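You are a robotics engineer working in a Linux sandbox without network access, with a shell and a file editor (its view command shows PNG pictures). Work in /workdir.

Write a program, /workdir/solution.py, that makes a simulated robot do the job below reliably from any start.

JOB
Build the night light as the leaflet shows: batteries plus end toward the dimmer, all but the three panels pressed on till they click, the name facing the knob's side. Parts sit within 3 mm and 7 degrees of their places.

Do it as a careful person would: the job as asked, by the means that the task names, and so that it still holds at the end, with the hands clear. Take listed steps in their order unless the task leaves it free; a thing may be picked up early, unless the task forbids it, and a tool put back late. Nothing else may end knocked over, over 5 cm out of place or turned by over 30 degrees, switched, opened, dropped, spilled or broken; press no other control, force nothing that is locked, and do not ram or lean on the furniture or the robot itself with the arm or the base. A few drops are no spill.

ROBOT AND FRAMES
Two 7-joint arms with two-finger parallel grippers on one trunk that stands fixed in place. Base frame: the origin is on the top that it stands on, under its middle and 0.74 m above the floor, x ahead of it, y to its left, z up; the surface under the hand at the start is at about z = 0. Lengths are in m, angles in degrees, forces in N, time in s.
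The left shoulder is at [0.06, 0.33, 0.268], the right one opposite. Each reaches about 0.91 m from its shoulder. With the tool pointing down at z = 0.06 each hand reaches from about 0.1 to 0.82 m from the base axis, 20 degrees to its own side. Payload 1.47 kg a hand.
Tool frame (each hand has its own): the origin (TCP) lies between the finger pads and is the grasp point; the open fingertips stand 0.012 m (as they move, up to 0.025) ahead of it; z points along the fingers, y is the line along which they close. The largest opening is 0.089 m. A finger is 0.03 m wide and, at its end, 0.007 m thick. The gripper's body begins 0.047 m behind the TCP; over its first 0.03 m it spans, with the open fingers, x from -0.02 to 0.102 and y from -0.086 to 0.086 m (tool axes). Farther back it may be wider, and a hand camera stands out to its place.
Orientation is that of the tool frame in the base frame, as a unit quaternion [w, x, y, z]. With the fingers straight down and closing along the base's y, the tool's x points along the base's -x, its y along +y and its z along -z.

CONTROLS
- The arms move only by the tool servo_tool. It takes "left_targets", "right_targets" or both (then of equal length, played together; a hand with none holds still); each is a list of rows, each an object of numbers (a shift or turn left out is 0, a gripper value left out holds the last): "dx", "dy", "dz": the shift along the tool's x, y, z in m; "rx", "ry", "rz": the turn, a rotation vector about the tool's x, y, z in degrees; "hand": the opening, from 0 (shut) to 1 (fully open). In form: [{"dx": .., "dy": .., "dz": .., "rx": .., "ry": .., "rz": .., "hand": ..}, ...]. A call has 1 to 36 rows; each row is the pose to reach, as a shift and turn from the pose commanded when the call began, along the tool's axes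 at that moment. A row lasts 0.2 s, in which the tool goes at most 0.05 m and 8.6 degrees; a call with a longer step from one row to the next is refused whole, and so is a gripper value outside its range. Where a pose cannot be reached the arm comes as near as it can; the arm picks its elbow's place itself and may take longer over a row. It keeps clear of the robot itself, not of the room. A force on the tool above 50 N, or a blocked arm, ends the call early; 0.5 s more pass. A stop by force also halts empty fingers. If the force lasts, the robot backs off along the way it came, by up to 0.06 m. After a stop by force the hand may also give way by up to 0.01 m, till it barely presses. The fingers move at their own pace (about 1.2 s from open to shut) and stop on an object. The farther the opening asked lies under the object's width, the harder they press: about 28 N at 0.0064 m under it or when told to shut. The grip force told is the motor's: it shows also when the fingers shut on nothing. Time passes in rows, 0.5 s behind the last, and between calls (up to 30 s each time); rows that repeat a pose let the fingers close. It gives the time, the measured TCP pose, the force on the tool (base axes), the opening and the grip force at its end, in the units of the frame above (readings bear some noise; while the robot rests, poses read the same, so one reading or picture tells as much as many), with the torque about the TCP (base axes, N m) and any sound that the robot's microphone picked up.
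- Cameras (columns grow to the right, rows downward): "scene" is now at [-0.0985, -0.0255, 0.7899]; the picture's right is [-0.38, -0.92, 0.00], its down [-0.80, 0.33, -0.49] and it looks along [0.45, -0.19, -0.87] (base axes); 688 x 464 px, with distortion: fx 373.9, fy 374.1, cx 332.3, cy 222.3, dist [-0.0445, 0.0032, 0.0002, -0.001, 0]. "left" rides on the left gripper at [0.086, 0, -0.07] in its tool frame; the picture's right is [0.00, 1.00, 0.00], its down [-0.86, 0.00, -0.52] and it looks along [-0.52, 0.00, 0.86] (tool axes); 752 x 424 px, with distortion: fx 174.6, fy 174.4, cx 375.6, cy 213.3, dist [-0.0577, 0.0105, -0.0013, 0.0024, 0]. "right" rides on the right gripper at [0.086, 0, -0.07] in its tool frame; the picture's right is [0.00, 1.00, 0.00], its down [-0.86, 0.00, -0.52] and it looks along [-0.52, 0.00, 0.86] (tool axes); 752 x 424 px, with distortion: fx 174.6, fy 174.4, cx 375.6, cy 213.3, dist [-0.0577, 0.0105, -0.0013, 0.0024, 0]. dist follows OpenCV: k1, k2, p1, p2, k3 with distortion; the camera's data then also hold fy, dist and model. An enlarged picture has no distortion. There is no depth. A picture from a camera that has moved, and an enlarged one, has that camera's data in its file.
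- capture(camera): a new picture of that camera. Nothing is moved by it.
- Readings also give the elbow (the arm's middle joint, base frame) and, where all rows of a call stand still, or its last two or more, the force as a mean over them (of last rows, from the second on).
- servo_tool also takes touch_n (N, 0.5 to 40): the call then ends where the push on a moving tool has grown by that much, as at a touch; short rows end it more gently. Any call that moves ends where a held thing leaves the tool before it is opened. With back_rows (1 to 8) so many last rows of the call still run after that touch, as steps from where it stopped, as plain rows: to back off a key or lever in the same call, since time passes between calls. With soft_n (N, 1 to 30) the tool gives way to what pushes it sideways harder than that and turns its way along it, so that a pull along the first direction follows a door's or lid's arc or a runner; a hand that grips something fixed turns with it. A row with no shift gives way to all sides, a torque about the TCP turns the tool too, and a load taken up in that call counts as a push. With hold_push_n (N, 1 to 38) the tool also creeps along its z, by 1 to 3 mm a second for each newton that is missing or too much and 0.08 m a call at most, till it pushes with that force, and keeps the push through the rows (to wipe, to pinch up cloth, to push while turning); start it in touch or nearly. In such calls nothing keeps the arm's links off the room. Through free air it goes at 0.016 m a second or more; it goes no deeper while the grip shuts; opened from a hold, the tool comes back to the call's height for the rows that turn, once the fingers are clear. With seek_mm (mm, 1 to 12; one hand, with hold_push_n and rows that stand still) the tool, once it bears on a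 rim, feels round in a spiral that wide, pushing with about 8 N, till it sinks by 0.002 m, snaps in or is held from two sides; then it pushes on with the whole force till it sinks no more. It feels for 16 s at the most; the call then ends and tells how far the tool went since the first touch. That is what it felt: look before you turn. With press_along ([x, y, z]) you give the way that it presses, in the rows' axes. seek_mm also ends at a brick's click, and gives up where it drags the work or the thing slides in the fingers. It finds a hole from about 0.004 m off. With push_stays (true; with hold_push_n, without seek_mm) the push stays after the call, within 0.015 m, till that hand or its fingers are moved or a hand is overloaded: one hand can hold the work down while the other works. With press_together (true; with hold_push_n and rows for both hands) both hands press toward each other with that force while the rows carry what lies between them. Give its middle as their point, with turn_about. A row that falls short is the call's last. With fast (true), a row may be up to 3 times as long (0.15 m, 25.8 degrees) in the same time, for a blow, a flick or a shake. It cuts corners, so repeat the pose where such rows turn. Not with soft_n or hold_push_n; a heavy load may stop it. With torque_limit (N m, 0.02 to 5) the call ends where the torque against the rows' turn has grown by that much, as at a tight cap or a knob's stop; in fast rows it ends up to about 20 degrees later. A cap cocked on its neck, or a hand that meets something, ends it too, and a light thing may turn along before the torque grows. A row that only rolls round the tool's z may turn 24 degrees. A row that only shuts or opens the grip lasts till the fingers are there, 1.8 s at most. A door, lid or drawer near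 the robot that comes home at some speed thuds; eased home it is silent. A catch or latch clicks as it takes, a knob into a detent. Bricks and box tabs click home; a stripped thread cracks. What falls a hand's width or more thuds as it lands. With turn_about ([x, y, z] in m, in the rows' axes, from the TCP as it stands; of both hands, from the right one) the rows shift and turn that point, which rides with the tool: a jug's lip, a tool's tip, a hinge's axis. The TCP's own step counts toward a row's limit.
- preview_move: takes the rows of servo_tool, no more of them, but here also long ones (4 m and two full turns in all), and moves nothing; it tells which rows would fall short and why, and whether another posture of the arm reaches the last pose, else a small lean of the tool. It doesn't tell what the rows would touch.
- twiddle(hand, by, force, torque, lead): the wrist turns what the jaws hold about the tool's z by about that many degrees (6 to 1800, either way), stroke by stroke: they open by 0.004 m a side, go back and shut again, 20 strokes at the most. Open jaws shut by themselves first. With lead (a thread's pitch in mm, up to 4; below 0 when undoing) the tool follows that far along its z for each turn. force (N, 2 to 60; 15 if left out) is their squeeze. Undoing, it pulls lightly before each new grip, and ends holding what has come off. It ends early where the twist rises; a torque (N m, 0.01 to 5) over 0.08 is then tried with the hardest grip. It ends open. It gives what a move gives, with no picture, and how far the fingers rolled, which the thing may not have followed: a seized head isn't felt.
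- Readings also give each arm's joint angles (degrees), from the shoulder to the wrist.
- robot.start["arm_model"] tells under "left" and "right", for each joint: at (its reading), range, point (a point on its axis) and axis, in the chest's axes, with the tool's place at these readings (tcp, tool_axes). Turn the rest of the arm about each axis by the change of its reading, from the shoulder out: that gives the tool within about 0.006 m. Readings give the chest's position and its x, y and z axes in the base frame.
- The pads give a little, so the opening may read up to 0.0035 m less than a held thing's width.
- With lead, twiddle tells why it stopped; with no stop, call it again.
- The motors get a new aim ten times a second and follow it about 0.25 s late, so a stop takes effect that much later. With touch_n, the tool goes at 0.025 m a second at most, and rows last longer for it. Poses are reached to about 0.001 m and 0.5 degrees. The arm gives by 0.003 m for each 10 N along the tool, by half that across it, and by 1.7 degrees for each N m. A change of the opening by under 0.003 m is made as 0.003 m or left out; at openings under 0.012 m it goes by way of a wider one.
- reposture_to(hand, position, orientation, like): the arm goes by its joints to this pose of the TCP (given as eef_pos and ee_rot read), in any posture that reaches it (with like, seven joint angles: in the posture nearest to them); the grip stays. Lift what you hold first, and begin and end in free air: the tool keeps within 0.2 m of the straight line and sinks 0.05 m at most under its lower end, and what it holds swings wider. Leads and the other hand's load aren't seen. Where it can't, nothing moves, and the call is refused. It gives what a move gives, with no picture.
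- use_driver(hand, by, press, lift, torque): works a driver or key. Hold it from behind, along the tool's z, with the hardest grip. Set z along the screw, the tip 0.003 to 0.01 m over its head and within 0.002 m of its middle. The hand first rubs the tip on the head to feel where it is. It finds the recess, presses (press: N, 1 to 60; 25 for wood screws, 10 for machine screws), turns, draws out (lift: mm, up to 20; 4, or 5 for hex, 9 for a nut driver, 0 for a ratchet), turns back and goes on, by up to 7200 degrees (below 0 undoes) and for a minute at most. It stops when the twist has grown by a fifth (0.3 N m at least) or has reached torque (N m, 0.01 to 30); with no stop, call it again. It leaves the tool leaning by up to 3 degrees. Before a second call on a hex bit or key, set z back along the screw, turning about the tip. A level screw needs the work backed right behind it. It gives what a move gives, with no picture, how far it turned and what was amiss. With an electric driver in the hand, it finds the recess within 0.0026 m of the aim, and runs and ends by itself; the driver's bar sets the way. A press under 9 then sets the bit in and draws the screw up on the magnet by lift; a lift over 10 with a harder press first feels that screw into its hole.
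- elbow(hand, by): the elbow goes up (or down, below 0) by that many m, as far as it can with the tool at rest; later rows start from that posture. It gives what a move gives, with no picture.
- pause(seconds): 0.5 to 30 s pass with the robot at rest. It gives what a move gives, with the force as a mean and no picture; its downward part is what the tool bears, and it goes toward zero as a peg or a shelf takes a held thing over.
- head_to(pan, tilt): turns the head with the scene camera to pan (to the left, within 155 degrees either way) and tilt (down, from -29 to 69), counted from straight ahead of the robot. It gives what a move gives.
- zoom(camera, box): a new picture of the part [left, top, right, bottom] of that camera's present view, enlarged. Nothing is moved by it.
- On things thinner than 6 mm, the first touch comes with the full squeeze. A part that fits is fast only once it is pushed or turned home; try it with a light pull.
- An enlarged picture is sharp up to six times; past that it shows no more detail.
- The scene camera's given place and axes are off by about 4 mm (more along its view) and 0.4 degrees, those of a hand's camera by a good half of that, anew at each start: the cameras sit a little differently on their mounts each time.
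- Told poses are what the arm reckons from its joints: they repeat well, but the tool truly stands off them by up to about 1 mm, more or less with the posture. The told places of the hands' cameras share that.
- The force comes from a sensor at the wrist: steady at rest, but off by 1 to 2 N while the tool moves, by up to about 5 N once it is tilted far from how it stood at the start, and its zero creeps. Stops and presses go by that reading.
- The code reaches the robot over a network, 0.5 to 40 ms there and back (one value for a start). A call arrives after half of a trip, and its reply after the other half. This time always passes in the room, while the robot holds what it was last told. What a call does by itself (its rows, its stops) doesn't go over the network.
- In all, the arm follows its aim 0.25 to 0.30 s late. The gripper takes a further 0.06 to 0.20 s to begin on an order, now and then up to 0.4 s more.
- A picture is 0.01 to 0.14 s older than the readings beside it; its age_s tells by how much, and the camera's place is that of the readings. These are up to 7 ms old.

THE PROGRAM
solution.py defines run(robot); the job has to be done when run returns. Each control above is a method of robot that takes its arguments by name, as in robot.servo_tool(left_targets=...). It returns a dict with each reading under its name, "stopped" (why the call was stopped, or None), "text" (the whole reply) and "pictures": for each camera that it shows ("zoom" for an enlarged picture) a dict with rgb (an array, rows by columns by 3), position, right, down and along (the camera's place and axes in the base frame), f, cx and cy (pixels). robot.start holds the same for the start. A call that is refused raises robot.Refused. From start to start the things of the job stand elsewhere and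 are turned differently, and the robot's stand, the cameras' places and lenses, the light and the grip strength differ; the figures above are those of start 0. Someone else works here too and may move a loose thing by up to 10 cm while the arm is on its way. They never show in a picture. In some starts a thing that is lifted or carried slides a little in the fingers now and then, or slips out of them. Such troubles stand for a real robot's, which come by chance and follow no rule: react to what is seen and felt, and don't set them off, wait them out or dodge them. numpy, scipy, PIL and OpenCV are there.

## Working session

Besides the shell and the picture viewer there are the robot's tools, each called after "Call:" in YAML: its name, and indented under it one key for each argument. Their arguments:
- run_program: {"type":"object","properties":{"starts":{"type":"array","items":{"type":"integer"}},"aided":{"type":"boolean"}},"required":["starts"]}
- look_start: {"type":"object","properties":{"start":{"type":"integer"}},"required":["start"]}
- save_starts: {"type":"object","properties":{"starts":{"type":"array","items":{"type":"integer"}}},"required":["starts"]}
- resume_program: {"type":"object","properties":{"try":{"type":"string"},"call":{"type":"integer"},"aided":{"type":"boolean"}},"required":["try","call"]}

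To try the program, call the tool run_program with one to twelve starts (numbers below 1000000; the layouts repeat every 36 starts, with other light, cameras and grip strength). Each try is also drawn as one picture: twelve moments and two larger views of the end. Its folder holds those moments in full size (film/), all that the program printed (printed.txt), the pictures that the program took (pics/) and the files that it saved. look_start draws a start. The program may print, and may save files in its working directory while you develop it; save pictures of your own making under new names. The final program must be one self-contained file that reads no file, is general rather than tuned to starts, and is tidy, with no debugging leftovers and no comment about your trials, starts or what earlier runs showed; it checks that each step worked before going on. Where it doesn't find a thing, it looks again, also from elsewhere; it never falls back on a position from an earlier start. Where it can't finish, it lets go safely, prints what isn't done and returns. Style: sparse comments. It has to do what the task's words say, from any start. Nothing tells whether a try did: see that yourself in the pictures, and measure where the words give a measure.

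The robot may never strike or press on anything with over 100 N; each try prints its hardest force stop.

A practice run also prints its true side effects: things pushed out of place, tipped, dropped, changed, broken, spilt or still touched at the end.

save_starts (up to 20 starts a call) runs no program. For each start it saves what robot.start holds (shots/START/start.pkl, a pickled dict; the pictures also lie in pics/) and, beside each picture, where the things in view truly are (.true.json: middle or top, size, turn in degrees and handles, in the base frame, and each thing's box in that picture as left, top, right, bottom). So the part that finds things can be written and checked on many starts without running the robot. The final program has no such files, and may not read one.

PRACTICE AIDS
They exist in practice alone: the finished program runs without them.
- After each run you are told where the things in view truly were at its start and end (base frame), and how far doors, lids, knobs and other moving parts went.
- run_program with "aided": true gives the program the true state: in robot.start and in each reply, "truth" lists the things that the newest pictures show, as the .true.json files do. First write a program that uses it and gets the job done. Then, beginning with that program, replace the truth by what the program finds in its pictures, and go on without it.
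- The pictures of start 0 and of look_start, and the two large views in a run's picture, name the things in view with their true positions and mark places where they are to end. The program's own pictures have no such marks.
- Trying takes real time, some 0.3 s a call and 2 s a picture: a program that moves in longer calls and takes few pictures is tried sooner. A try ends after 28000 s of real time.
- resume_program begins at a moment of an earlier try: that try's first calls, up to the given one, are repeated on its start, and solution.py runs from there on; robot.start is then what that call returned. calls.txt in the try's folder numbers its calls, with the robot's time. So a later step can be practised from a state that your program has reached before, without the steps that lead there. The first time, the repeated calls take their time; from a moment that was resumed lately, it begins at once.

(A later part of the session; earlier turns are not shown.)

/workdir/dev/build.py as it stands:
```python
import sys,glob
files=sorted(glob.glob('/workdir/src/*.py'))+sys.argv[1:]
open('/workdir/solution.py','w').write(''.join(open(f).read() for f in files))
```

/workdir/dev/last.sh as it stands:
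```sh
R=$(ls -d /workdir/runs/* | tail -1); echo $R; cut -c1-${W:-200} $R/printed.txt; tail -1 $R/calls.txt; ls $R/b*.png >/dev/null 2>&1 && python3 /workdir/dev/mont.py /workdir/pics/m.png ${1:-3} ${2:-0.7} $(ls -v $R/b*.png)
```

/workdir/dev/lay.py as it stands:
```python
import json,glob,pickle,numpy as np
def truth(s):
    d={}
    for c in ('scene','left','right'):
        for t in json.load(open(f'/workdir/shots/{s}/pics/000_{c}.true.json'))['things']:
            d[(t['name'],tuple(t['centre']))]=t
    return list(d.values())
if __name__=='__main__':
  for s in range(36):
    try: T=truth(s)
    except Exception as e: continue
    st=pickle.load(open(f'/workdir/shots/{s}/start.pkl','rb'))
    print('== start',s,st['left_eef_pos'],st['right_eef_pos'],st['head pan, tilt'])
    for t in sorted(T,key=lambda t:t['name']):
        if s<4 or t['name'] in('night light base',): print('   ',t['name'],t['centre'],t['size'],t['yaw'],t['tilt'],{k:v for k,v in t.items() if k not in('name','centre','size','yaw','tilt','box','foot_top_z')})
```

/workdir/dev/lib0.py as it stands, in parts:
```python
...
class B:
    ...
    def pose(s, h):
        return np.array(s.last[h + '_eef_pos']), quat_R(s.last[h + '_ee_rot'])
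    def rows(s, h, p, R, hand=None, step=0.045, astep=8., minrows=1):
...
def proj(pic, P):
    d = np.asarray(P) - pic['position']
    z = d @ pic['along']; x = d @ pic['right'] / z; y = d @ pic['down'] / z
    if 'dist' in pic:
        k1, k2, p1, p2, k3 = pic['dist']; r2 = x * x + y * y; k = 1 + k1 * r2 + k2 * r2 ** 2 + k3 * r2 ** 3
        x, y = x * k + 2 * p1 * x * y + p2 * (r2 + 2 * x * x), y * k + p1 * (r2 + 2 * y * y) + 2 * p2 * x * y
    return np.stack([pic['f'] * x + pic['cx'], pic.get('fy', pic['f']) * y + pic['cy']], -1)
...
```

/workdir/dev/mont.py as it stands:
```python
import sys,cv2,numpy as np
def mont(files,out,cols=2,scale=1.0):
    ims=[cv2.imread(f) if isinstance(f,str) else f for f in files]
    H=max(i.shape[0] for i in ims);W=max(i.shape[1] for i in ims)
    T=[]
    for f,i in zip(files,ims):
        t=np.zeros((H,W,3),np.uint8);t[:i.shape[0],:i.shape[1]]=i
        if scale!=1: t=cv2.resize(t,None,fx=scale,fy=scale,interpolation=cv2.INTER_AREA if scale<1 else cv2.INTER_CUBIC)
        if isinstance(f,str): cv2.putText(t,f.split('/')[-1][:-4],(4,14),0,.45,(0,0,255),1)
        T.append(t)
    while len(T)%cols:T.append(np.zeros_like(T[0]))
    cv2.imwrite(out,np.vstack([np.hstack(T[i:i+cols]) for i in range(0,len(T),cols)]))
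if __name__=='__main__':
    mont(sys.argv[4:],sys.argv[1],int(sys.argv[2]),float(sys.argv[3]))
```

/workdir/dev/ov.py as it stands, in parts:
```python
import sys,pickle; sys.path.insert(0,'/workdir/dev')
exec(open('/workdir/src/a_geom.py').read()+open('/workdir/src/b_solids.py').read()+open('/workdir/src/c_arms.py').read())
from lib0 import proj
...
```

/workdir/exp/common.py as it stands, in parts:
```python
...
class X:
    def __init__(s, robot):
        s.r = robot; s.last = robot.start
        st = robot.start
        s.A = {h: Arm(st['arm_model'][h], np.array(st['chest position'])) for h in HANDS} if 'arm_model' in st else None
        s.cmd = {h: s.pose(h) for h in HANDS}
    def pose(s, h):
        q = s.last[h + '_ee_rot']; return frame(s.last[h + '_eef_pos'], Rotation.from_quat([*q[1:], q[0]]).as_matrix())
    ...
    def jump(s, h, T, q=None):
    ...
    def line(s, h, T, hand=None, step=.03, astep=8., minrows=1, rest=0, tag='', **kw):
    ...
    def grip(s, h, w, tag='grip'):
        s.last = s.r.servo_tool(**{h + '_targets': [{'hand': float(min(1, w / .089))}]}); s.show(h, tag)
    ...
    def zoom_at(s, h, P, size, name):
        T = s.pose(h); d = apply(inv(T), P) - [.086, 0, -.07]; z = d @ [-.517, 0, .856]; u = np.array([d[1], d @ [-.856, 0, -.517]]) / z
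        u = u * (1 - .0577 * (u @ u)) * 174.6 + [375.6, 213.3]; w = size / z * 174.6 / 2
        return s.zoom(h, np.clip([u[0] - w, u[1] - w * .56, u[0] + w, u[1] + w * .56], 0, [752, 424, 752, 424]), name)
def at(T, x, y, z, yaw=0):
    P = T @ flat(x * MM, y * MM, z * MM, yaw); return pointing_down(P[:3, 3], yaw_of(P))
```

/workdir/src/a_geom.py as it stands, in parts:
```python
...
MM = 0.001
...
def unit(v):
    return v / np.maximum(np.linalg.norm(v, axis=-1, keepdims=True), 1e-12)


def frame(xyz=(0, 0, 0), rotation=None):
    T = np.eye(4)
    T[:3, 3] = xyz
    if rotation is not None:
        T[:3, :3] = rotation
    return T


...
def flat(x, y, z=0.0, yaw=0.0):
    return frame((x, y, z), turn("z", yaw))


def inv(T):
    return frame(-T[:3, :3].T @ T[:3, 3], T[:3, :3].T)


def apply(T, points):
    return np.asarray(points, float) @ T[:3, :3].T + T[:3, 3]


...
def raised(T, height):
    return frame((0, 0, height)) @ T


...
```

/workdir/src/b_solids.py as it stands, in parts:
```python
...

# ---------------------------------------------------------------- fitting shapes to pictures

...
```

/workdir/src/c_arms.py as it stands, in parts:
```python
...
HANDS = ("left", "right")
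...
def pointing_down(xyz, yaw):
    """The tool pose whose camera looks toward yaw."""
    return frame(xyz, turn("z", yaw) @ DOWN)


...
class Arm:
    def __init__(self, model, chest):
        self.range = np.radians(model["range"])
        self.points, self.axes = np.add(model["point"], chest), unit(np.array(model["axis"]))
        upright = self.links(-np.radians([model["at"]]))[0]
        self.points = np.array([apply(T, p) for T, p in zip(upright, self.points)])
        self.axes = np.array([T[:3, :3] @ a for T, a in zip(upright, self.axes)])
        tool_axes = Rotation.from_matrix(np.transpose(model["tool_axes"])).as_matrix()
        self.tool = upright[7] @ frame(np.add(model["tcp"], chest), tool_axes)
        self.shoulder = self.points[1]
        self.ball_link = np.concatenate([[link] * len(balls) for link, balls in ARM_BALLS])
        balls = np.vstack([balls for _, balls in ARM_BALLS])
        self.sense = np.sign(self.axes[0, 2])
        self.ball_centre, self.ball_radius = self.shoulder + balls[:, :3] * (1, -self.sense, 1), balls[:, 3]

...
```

View /workdir/pics/m.png

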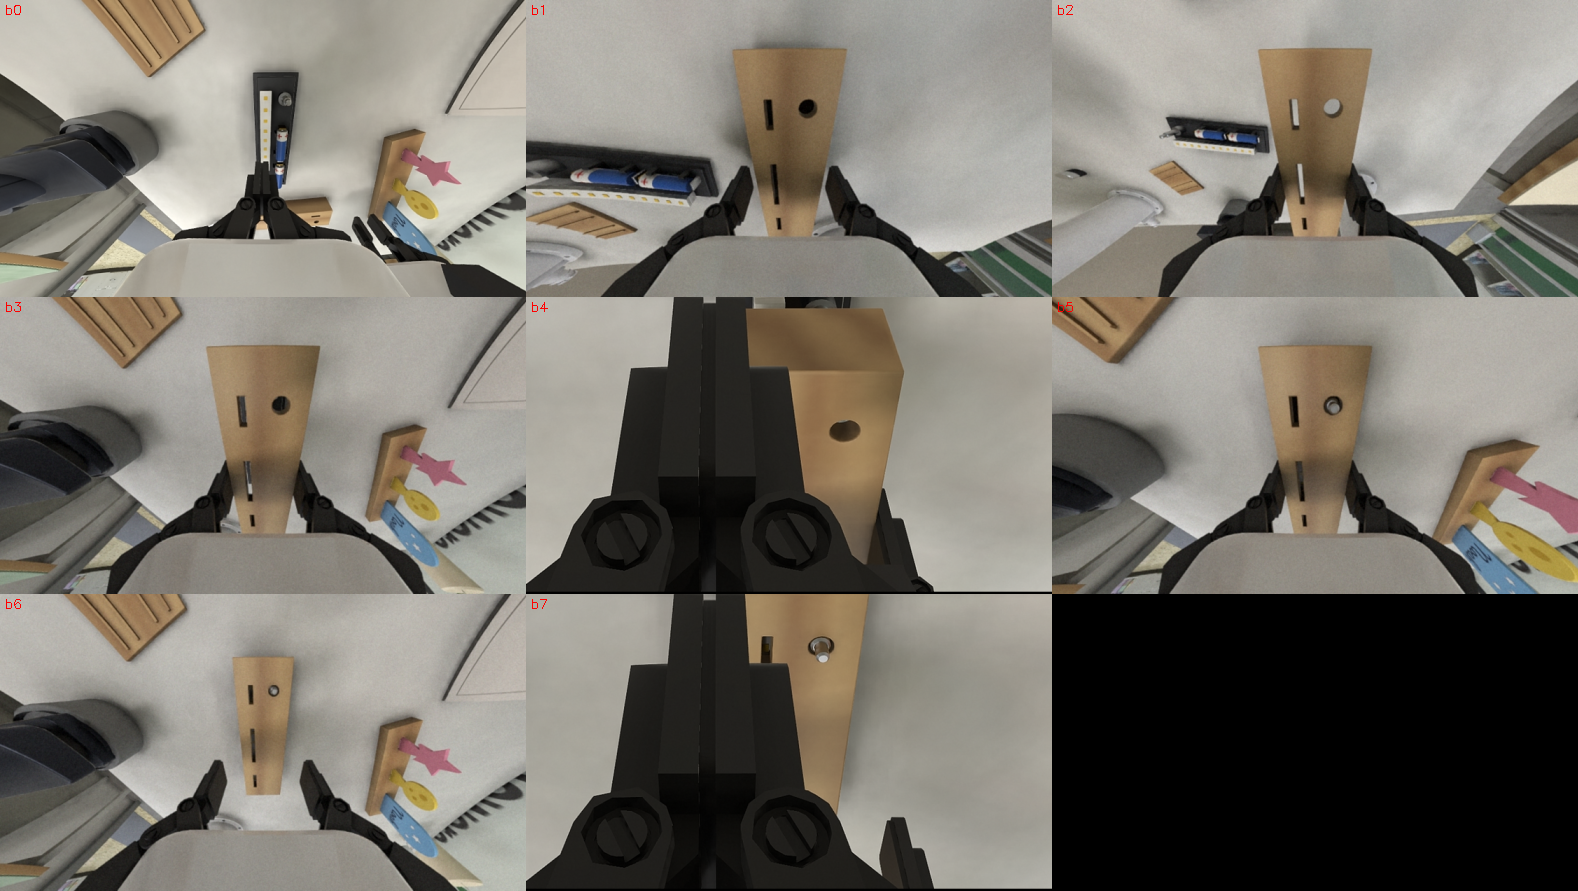

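```bash
cd /workdir
cat >> exp/common.py <<'EOF'
def own_press(x, h, T, z0, top=45):
    x.line(h, raised(T, z0 + .006)); x.grip(h, 0)
    x.line(h, raised(T, z0 - .008), step=.002, touch_n=3, tag='touch')
    start = x.cmd[h].copy(); side = unit((x.A[h].shoulder - start[:3, 3]) * [1, 1, 0]); off = np.zeros(3)
    for f in np.arange(8, top + 1, 7.):
        F = np.array(x.last[h + '_ft_force'])
        off += (f - F[2]) * .0005 * (.35 * side - [0, 0, 1]) + .00025 * F * [1, 1, 0]
        x.line(h, frame(off) @ start, step=.004, tag=f'push{f} {off * 1e3}')
        if 'heard' in x.last: break
    x.line(h, start, step=.006, tag='unload')
    x.line(h, raised(start, .06), tag='up60')
EOF
cat > exp/e6.py <<'EOF'
BASE = flat(.2443, -.0658, 0, 77)
def run(robot):
    x = X(robot)
    x.jump('right', pointing_down((.385, -.236, .2), 270)); x.grip('right', .02)
    x.grip('left', .036)
    knob = flat(.188, .361, 0, 0)
    x.jump('left', at(knob, 0, 0, 150, 120)); print(x.last['left_joint angles'])
    x.line('left', at(knob, 0, 0, 24.9 + 4, 120)); x.zoom_at('left', knob[:3, 3], .1, 'b0'); print(x.last['left_joint angles'])
    x.grip('left', 0); x.line('left', at(knob, 0, 0, 150, 120))
    x.jump('left', at(BASE, 68, -11, 150, 0)); P = apply(BASE, [.068, -.011, .05])
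    x.line('left', at(BASE, 68, -11, 86, 0)); x.zoom_at('left', P, .1, 'b1'); x.zoom_at('right', P, .1, 'b2')
    for z in np.arange(84, 60, -1.5):
        x.line('left', at(BASE, 68, -11, z, 0), rest=1, tag=f'z{z}')
        if abs(x.last['left_ft_force'][2]) > 4: break
    z = x.pose('left')[2, 3]
    x.line('left', at(BASE, 68, -11, z * 1e3, 0)); x.grip('left', .03)
    own_press(x, 'left', at(BASE, 68, -11, 0, 0), z + .013)
    x.zoom_at('left', P, .1, 'b3')
    x.jump('left', pointing_down((.28, .17, .12), 160))
    star = flat(.464, -.131, 0, -84)
    x.jump('right', at(star, 0, 0, 200, 180))
    x.line('right', at(star, 0, 0, 56 + 24.9, 180)); x.zoom_at('right', star[:3, 3] + [0, 0, .05], .15, 'b4')
    x.grip('right', 0); x.line('right', at(star, 0, 0, 200, 180)); x.zoom_at('right', star[:3, 3] + [0, 0, .17], .15, 'b5')
    x.jump('right', at(BASE, 64, 13, 200, 0)); P = apply(BASE, [.064, .013, .05])
    x.line('right', at(BASE, 64, 13, 81 + 27 + 12 + 6, 0)); x.zoom_at('right', P, .15, 'b6'); x.zoom_at('left', P + [0, 0, .02], .18, 'b7')
    for z in np.arange(123, 100, -2):
        x.line('right', at(BASE, 64, 13, z, 0), rest=1, tag=f'z{z}')
        if abs(x.last['right_ft_force'][2]) > 5: break
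    x.zoom_at('right', P, .15, 'b8')
EOF
python3 dev/build.py exp/common.py exp/e6.py
```

```text
(no output)
```

Call:
resume_program:
  try: "012_start27"
  call: 131
  aided: true

```text
start 27: the program ran to its end; ended at 215 s after 55 calls; force stops 0; side effects: nl star is still touched; picture: runs/013_start27/film.png
truly, at the start (base frame, m): night light base middle [0.247, -0.062, 0.026], turned 77.0 degrees; yellow moon panel middle [0.471, -0.206, 0.046], turned -84.0 degrees; blue name panel middle [0.48, -0.3, 0.06], turned -84.0 degrees; pink star panel middle [0.464, -0.131, 0.046], turned -84.0 degrees; battery middle [0.114, 0.121, 0.013], turned -76.0 degrees; battery middle [0.162, 0.133, 0.013], turned -76.0 degrees; white light strip middle [0.392, 0.267, 0.007], turned 42.0 degrees; wooden cover middle [0.24, -0.252, 0.018], turned -6.0 degrees; dimmer knob middle [0.188, 0.361, 0.009], turned 169.0 degrees; leaflet middle [0.605, 0.138, 0.133], turned -87.0 degrees; panel stand middle [0.473, -0.225, 0.009], turned -84.0 degrees; stock carton middle [0.65, 0.59, 0.04], turned -97.0 degrees
truly, at the end (base frame, m): night light base middle [0.244, -0.066, 0.026], turned 77.0 degrees; yellow moon panel middle [0.47, -0.206, 0.046], turned -84.0 degrees; blue name panel middle [0.48, -0.3, 0.06], turned -84.0 degrees; pink star panel middle [0.246, -0.001, 0.073], turned -103.0 degrees; battery middle [0.255, -0.066, 0.024], turned 77.0 degrees; white light strip middle [0.231, -0.063, 0.024], turned 77.0 degrees; wooden cover middle [0.244, -0.066, 0.026], turned 77.0 degrees; dimmer knob middle [0.188, 0.361, 0.009], turned 169.0 degrees; battery board middle [0.139, 0.128, 0.005], turned -76.0 degrees;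 leaflet middle [0.605, 0.138, 0.133], turned -87.0 degrees; panel stand middle [0.472, -0.226, 0.009], turned -84.0 degrees
 M [0.09, 0.01, 0.01] op 0.0  
 t=178.0 l [270.3  -2.2  76.9] F [-0.2, -0.1, 0.3] M [0.03, -0.04, 0.01] op 0.0  
grip t=179.1 l [270.2  -2.2  76.8] F [-0.2, -0.1, -0.1] M [0.03, -0.02, 0.0] op 0.03  
 t=179.9 l [269.8  -1.3  95.3] F [-0.6, 0.0, -0.6] M [0.03, -0.08, 0.01] op 0.03  
grip t=181.2 l [270.   -1.7  95.6] F [-0.1, -0.1, -0.4] M [0.03, 0.0, 0.01] op 0.0  
touch t=183.1 l [270.1  -2.1  81.5] F [0.0, -0.3, -0.3] M [0.06, 0.0, 0.01] op 0.0  
push8.0 [-0.78  1.15 -4.15] t=184.1 l [269.8  -0.7  77.7] F [-0.2, -0.1, -0.5] M [0.04, -0.03, 0.01] op 0.0  
push15.0 [ -2.28   3.42 -11.9 ] t=185.2 l [269.6  -0.4  76.6] F [-2.5, 3.1, 14.4] M [0.11, 0.01, 0.02] op 0.0  
push22.0 [ -3.62   5.32 -15.7 ] t=186.1 l [269.5  -0.3  76.5] F [-1.5, 1.7, 19.1] M [0.09, 0.03, 0.03] op 0.0  
push29.0 [ -4.92   7.21 -20.65] t=187.1 l [269.3  -0.2  76.5] F [-0.4, 3.0, 27.6] M [0.09, -0.03, -0.01] op 0.0  
push36.0 [ -5.81   9.2  -24.85] t=188.0 l [269.3   0.   76.4] F [-3.2, 2.9, 35.2] M [0.15, 0.0, 0.04] op 0.0  
push43.0 [ -7.34  11.07 -28.75] t=189.0 l [269.2   0.1  76.4] F [-1.1, 3.6, 41.7] M [0.07, -0.01, -0.01] op 0.0  
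unload t=190.7 l [270.1  -1.7  81.8] F [-0.1, -0.1, -0.6] M [0.04, -0.02, 0.01] op 0.0  
up60 t=191.6 l [270.5  -2.3 142.2] F [0.2, -0.2, -0.3] M [0.04, 0.03, 0.02] op 0.0  
 t=199.4 r [ 463.7 -131.    80.6] F [0.4, 0.2, -0.2] M [-0.03, 0.06, 0.01] op 0.02  
grip t=200.8 r [ 463.7 -130.9   80.5] F [0.5, 0.3, 0.1] M [-0.05, 0.06, 0.01] op 0.004  
 t=202.1 r [ 463.2 -131.1  200.3] F [0.1, -0.2, -0.1] M [0.04, 0.0, 0.01] op 0.004  
 t=205.2 r [246.   -0.3 125.6] F [0.2, -0.2, 0.2] M [0.02, 0.01, 0.0] op 0.004  
z123 t=206.2 r [245.8  -0.5 123. ] F [0.6, -0.1, 0.1] M [0.0, 0.07, 0.01] op 0.004  
z121 t=207.1 r [246.   -0.6 120.8] F [0.4, 0.3, 0.1] M [-0.06, 0.05, 0.01] op 0.004  
z119 t=208.0 r [245.7  -0.5 119. ] F [0.4, 0.3, 0.5] M [0.0, 0.03, 0.01] op 0.004  
z117 t=209.0 r [246.1  -0.1 118.6] F [0.7, -0.1, 3.5] M [-0.08, 0.08, 0.0] op 0.004  
z115 t=209.9 r [246.4  -0.1 115.3] F [0.8, 0.7, -0.1] M [0.03, -0.01, 0.01] op 0.004  
z113 t=210.9 r [246.3  -0.  112.8] F [0.4, -0.1, -0.1] M [0.05, -0.01, 0.01] op 0.004  
z111 t=211.8 r [246.4  -0.3 110.9] F [0.4, 1.2, 0.4] M [0.16, 0.07, 0.0] op 0.004  
z109 t=212.7 r [246.4  -0.2 108.9] F [0.6, 0.8, 0.1] M [0.09, -0.01, 0.01] op 0.004  
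z107 t=213.7 r [246.4  -0.1 107.7] F [0.6, -0.4, 2.3] M [0.04, 0.01, 0.01] op 0.004  
z105 t=214.6 r [246.6   0.1 107.7] F [-0.8, -2.1, 7.8] M [-0.07, 0.05, 0.02] op 0.004
```

```bash
cd /workdir && sh dev/last.sh | head -20; tail -3 $(ls -d runs/*|tail -1)/calls.txt
```

```text
/workdir/runs/013_start27
grip t=158.9 r [ 384.7 -236.2  199.6] F [0.4, -0.4, -0.3] M [0.04, 0.06, 0.01] op 0.02  
grip t=160.3 l [250.  120.1 200. ] F [-0.1, 0.0, -0.5] M [0.02, -0.01, 0.01] op 0.036  
REFUSED it found no way there; nothing moved
[43.7, -36.9, 3.8, 154.0, 2.6, 62.7, 122.5]
 t=163.5 l [207.1 288.   80.9] F [-0.2, 0.0, -0.1] M [0.02, -0.02, 0.0] op 0.036  ['left hand out of reach, approached as far as the arm can: row 13 (row 13: joint 2, 4 at its end (1 is at the shoulde
[63.4, -115.7, -70.1, 181.2, -69.3, 115.4, 45.6]
grip t=164.9 l [207.1 289.4  80.7] F [-0.3, -0.2, 0.0] M [0.05, -0.04, 0.01] op 0.0  
 t=166.7 l [188.8 361.8 151. ] F [-0.2, -0.1, -0.5] M [0.03, -0.02, 0.0] op 0.0  
 t=170.6 l [270.1  -1.6  85.1] F [-0.4, -0.2, -0.8] M [0.06, -0.04, 0.0] op 0.0  
z84.0 t=171.6 l [270.   -2.   84.2] F [-0.1, 0.0, -0.1] M [0.01, 0.0, 0.0] op 0.0  
z82.5 t=172.6 l [270.   -1.9  82.1] F [-0.5, -0.5, 0.0] M [0.1, -0.06, 0.0] op 0.0  
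z81.0 t=173.5 l [270.1  -2.3  81.4] F [-0.8, -0.2, -0.2] M [0.04, -0.11, 0.0] op 0.0  
z79.5 t=174.4 l [270.2  -2.1  79.1] F [-0.1, -0.5, -0.1] M [0.09, -0.01, 0.01] op 0.0  
z78.0 t=175.4 l [270.1  -1.9  78.1] F [0.2, -0.4, -0.3] M [0.07, 0.04, 0.01] op 0.0  
z76.5 t=176.3 l [270.1  -1.9  77.2] F [-0.3, -0.3, 0.0] M [0.06, -0.03, 0.0] op 0.0  
z75.0 t=177.2 l [270.3  -2.2  76.9] F [-1.3, 1.6, 4.8] M [0.09, 0.01, 0.01] op 0.0  
 t=178.0 l [270.3  -2.2  76.9] F [-0.2, -0.1, 0.3] M [0.03, -0.04, 0.01] op 0.0  
grip t=179.1 l [270.2  -2.2  76.8] F [-0.2, -0.1, -0.1] M [0.03, -0.02, 0.0] op 0.03  
 t=179.9 l [269.8  -1.3  95.3] F [-0.6, 0.0, -0.6] M [0.03, -0.08, 0.01] op 0.03  
183 213.7 s servo_tool
184 214.6 s servo_tool
185 214.6 s zoom
```

View /workdir/pics/m.png

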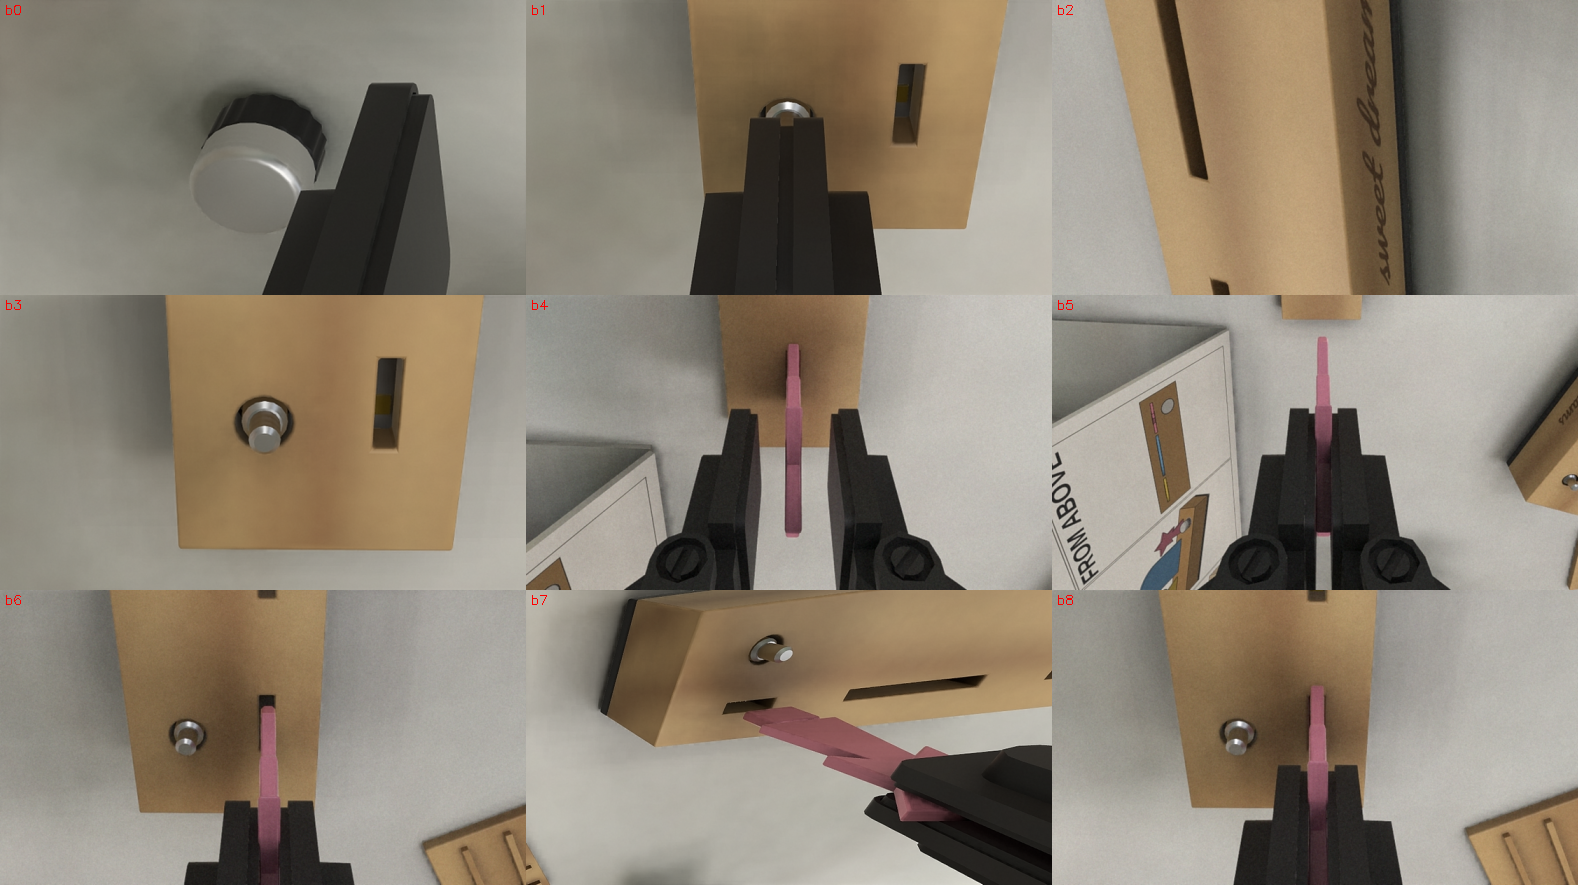

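```bash
cd /workdir
python3 dev/mont.py pics/m.png 3 0.9 shots/{3,13,17}/pics/000_scene.png shots/{3,13,17}/pics/000_left.png shots/{23,25,32}/pics/000_scene.png
```

```text
(no output)
```

View /workdir/pics/m.png

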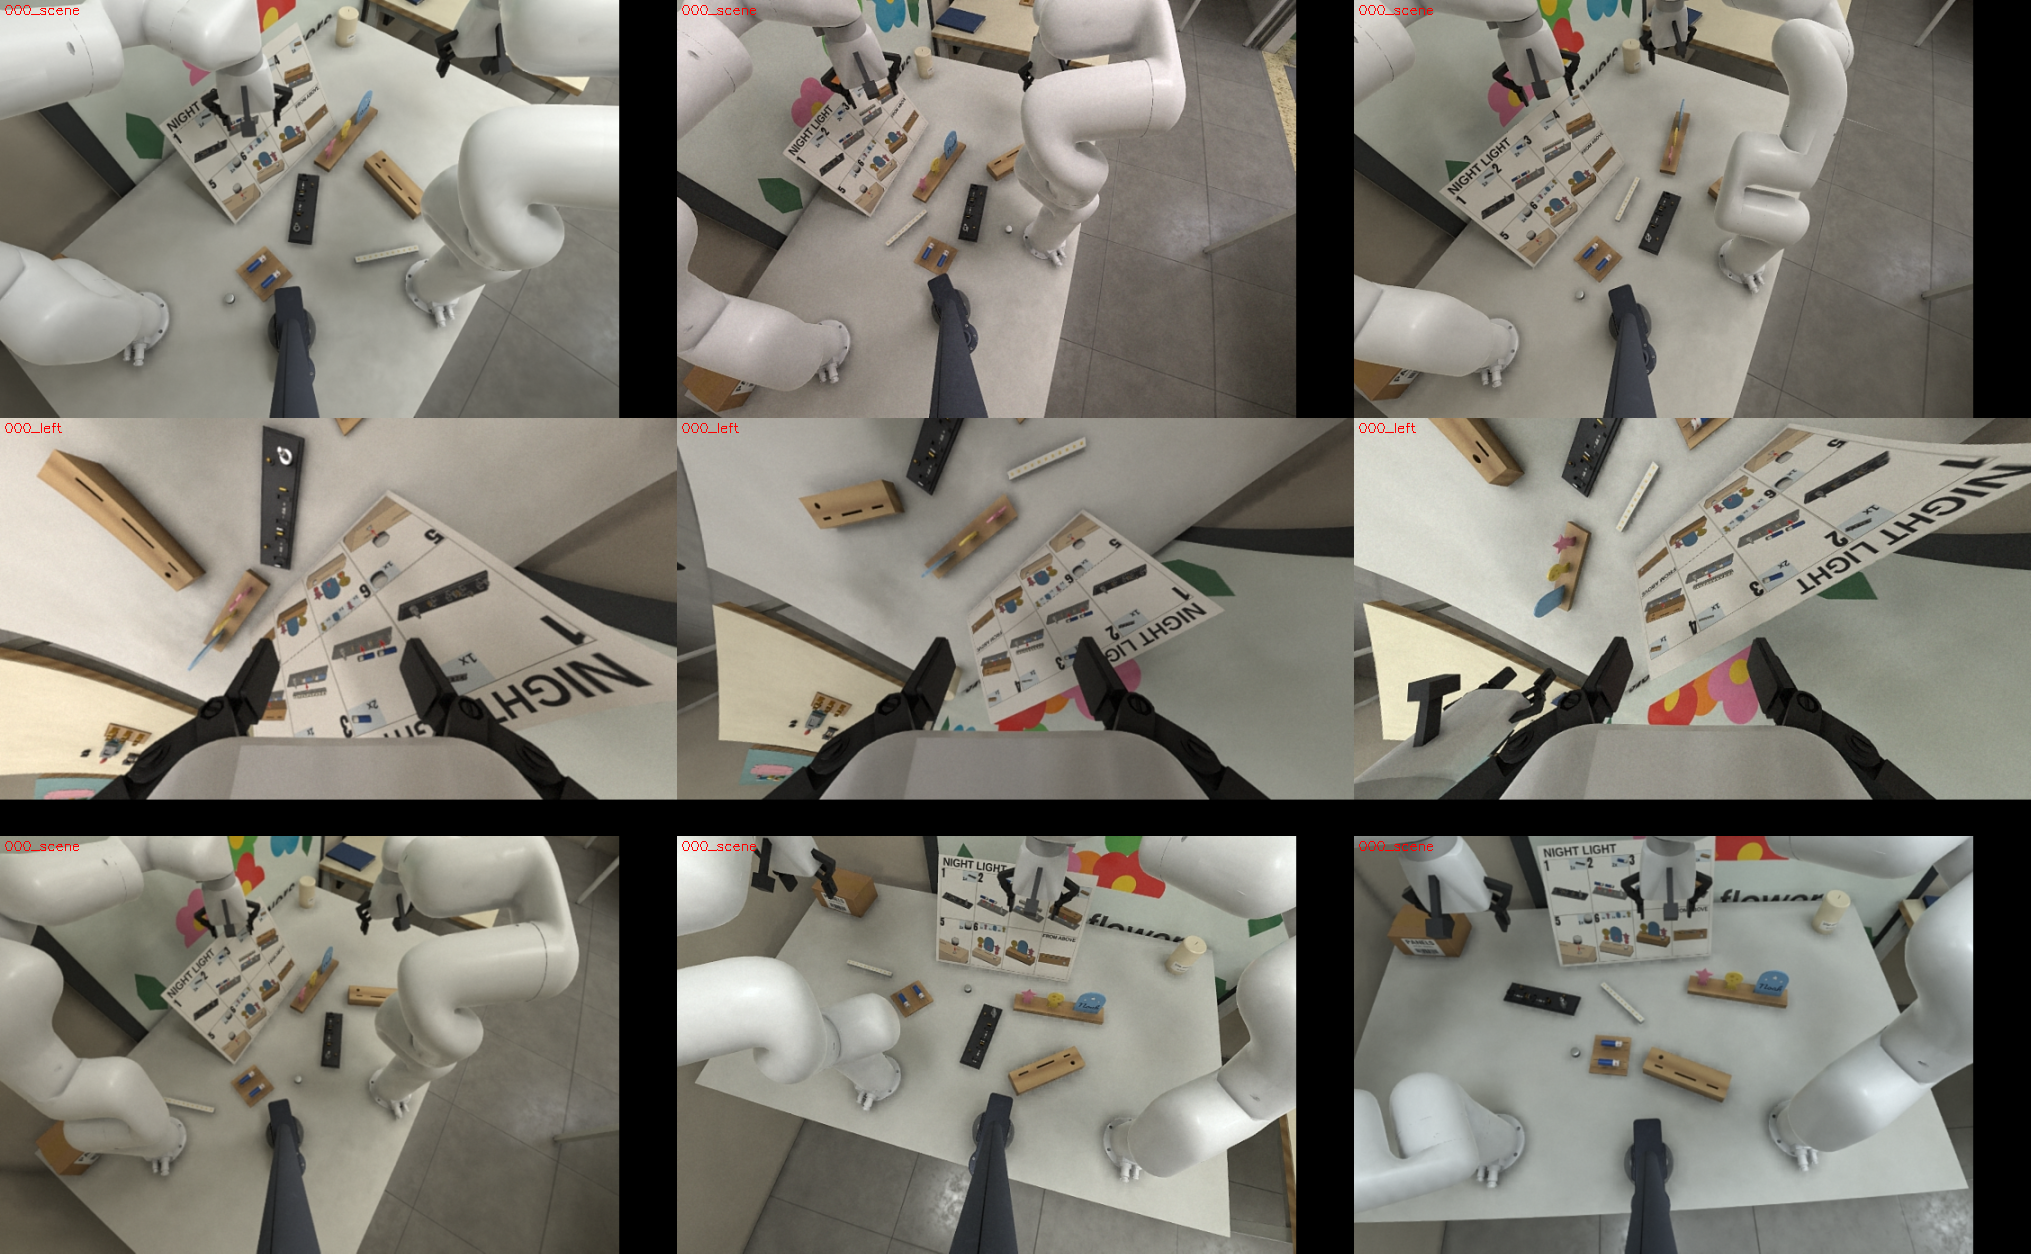

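```bash
cd /workdir && python3 - <<'EOF'
import sys,pickle; sys.path.insert(0,'/workdir/dev')
exec(open('/workdir/src/a_geom.py').read()+open('/workdir/src/b_solids.py').read()+open('/workdir/src/c_arms.py').read())
np.set_printoptions(precision=2,suppress=True,linewidth=170)
for s in range(0,36,4):
    st=pickle.load(open(f'shots/{s}/start.pkl','rb'))
    for h in HANDS:
        m=st['arm_model'][h]; T=frame(st[h+'_eef_pos'],Rotation.from_matrix(np.transpose(m['tool_axes'])).as_matrix()); p=st['pictures'][h]
        C=frame(p['position'],np.c_[p['right'],p['down'],p['along']]); M=inv(T)@C
        print(s,h,M[:3,3]*1e3,(M[:3,2]*100),M[:3,0]*100,p['f'],p['cx'],p['cy'],p['rgb'].shape,p['dist'][:2], (np.add(m['tcp'],st['chest position'])-T[:3,3])*1e3)
print({k:v for k,v in p.items() if k!='rgb'})
# leaflet rectification
from lay import truth
from lib0 import proj
import json
p=pickle.load(open('runs/004_start0/leaf.pkl','rb')); t=[t for t in truth(0) if t['name']=='leaflet'][0]; P=flat(*t['centre'][:2],0,t['yaw'])
ims=[]
p2=pickle.load(open('runs/008_start27/a0.pkl','rb')); t=[t for t in truth(27) if t['name']=='leaflet'][0]; P2=flat(*t['centre'][:2],0,t['yaw'])
for pp,PP in((p,P),(p2,P2)):
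    U,V=np.meshgrid(np.arange(-230,230,.5),np.arange(320,-20,-.5)); a=np.radians(62)
    X=apply(PP,np.stack([U,-95+V*np.cos(a),2+V*np.sin(a)],-1)*MM); u=proj(pp,X).astype(np.float32)
    im=cv2.remap(pp['rgb'][:,:,::-1].copy(),u[...,0],u[...,1],cv2.INTER_LINEAR)
    for x in range(-210,211,30): im[::6,(x+230)*2]=(0,0,255); cv2.putText(im,str(x),((x+230)*2,12),0,.4,(0,0,255))
    for y in range(0,301,30): im[(320-y)*2,::6]=(0,0,255); cv2.putText(im,str(y),(0,(320-y)*2),0,.4,(0,0,255))
    ims.append(im)
cv2.imwrite('pics/m.png',np.hstack(ims))
EOF
```

```text
0 left [ 85.04   0.27 -70.28] [-51.7    0.08  85.61] [  0.03 100.    -0.08] 174.6 375.6 213.3 (424, 752, 3) [-0.06  0.01] [ 0.1 -0.1 -0.1]
0 right [ 85.11  -0.49 -70.98] [-51.72   0.11  85.59] [  0.04 100.    -0.1 ] 174.6 375.6 213.3 (424, 752, 3) [-0.06  0.01] [-0.3  0.2  0.1]
4 left [ 85.26  -0.32 -70.25] [-51.71  -0.07  85.59] [ -0.06 100.     0.03] 174.6 375.6 213.3 (424, 752, 3) [-0.06  0.01] [ 0.2  0.1 -0.3]
4 right [ 86.24  -0.55 -70.67] [-51.72  -0.04  85.58] [ -0.07 100.     0.  ] 174.6 375.6 213.3 (424, 752, 3) [-0.06  0.01] [-0.   0.2 -0.3]
8 left [ 84.98  -0.34 -70.33] [-51.8    0.02  85.54] [  0.08 100.     0.02] 174.6 375.6 213.3 (424, 752, 3) [-0.06  0.01] [ 0.1  0.  -0.2]
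8 right [ 86.25  -1.05 -70.76] [-51.77   0.01  85.57] [  0.09 100.     0.04] 174.6 375.6 213.3 (424, 752, 3) [-0.06  0.01] [-0.2  0.  -0.3]
12 left [ 85.1    0.11 -70.5 ] [-51.6    0.05  85.66] [  0.06 100.    -0.02] 174.6 375.6 213.3 (424, 752, 3) [-0.06  0.01] [-0.3  0.   0. ]
12 right [ 85.28  -0.74 -70.82] [-51.6    0.05  85.67] [  0.05 100.    -0.04] 174.6 375.6 213.3 (424, 752, 3) [-0.06  0.01] [-0.1 -0.1  0.2]
16 left [ 84.86  -0.07 -70.33] [-51.71  -0.08  85.6 ] [ -0.1  100.     0.04] 174.6 375.6 213.3 (424, 752, 3) [-0.06  0.01] [ 0.1 -0.1  0. ]
16 right [ 85.4   -0.97 -70.71] [-51.69  -0.09  85.61] [ -0.13 100.     0.03] 174.6 375.6 213.3 (424, 752, 3) [-0.06  0.01] [ 0.  -0.1  0. ]
20 left [ 85.19  -0.27 -70.42] [-51.61  -0.01  85.65] [  0.05 100.     0.05] 174.6 375.6 213.3 (424, 752, 3) [-0.06  0.01] [ 0.1  0.1 -0.2]
20 right [ 85.82  -0.71 -70.67] [-51.61  -0.02  85.66] [  0.09 100.     0.06] 174.6 375.6 213.3 (424, 752, 3) [-0.06  0.01] [ 0.   0.2 -0.2]
24 left [ 85.12   0.31 -70.27] [-51.69   0.06  85.61] [ -0.01 100.    -0.08] 174.6 375.6 213.3 (424, 752, 3) [-0.06  0.01] [ 0.2 -0.1 -0.1]
24 right [ 84.61  -0.4  -70.87] [-51.64   0.08  85.63] [  0.01 100.    -0.09] 174.6 375.6 213.3 (424, 752, 3) [-0.06  0.01] [0.1 0.2 0. ]
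28 left [ 85.88  -0.72 -70.43] [-51.76   0.09  85.57] [  0.13 100.    -0.03] 174.6 375.6 213.3 (424, 752, 3) [-0.06  0.01] [-0.1  0.   0. ]
28 right [ 86.74  -0.16 -70.97] [-51.75   0.11  85.57] [  0.14 100.    -0.06] 174.6 375.6 213.3 (424, 752, 3) [-0.06  0.01] [0.1 0.  0. ]
32 left [ 85.89   0.49 -70.72] [-51.82  -0.06  85.52] [ -0.19 100.    -0.04] 174.6 375.6 213.3 (424, 752, 3) [-0.06  0.01] [-0.1  0.2  0.2]
32 right [ 85.06   0.95 -70.95] [-51.78  -0.03  85.55] [ -0.17 100.    -0.06] 174.6 375.6 213.3 (424, 752, 3) [-0.06  0.01] [-0.2  0.3  0.1]
{'position': array([ 0.37, -0.06,  0.34]), 'right': array([0., 1., 0.]), 'down': array([ 0.86, -0.  ,  0.52]), 'along': array([ 0.52, -0.  , -0.86]), 'f': 174.6, 'cx': 375.6, 'cy': 213.3, 'fy': 174.4, 'dist': array([-0.06,  0.01, -0.  ,  0.  ,  0.  ]), 'model': 'radial', 'age_s': 0.039}
```

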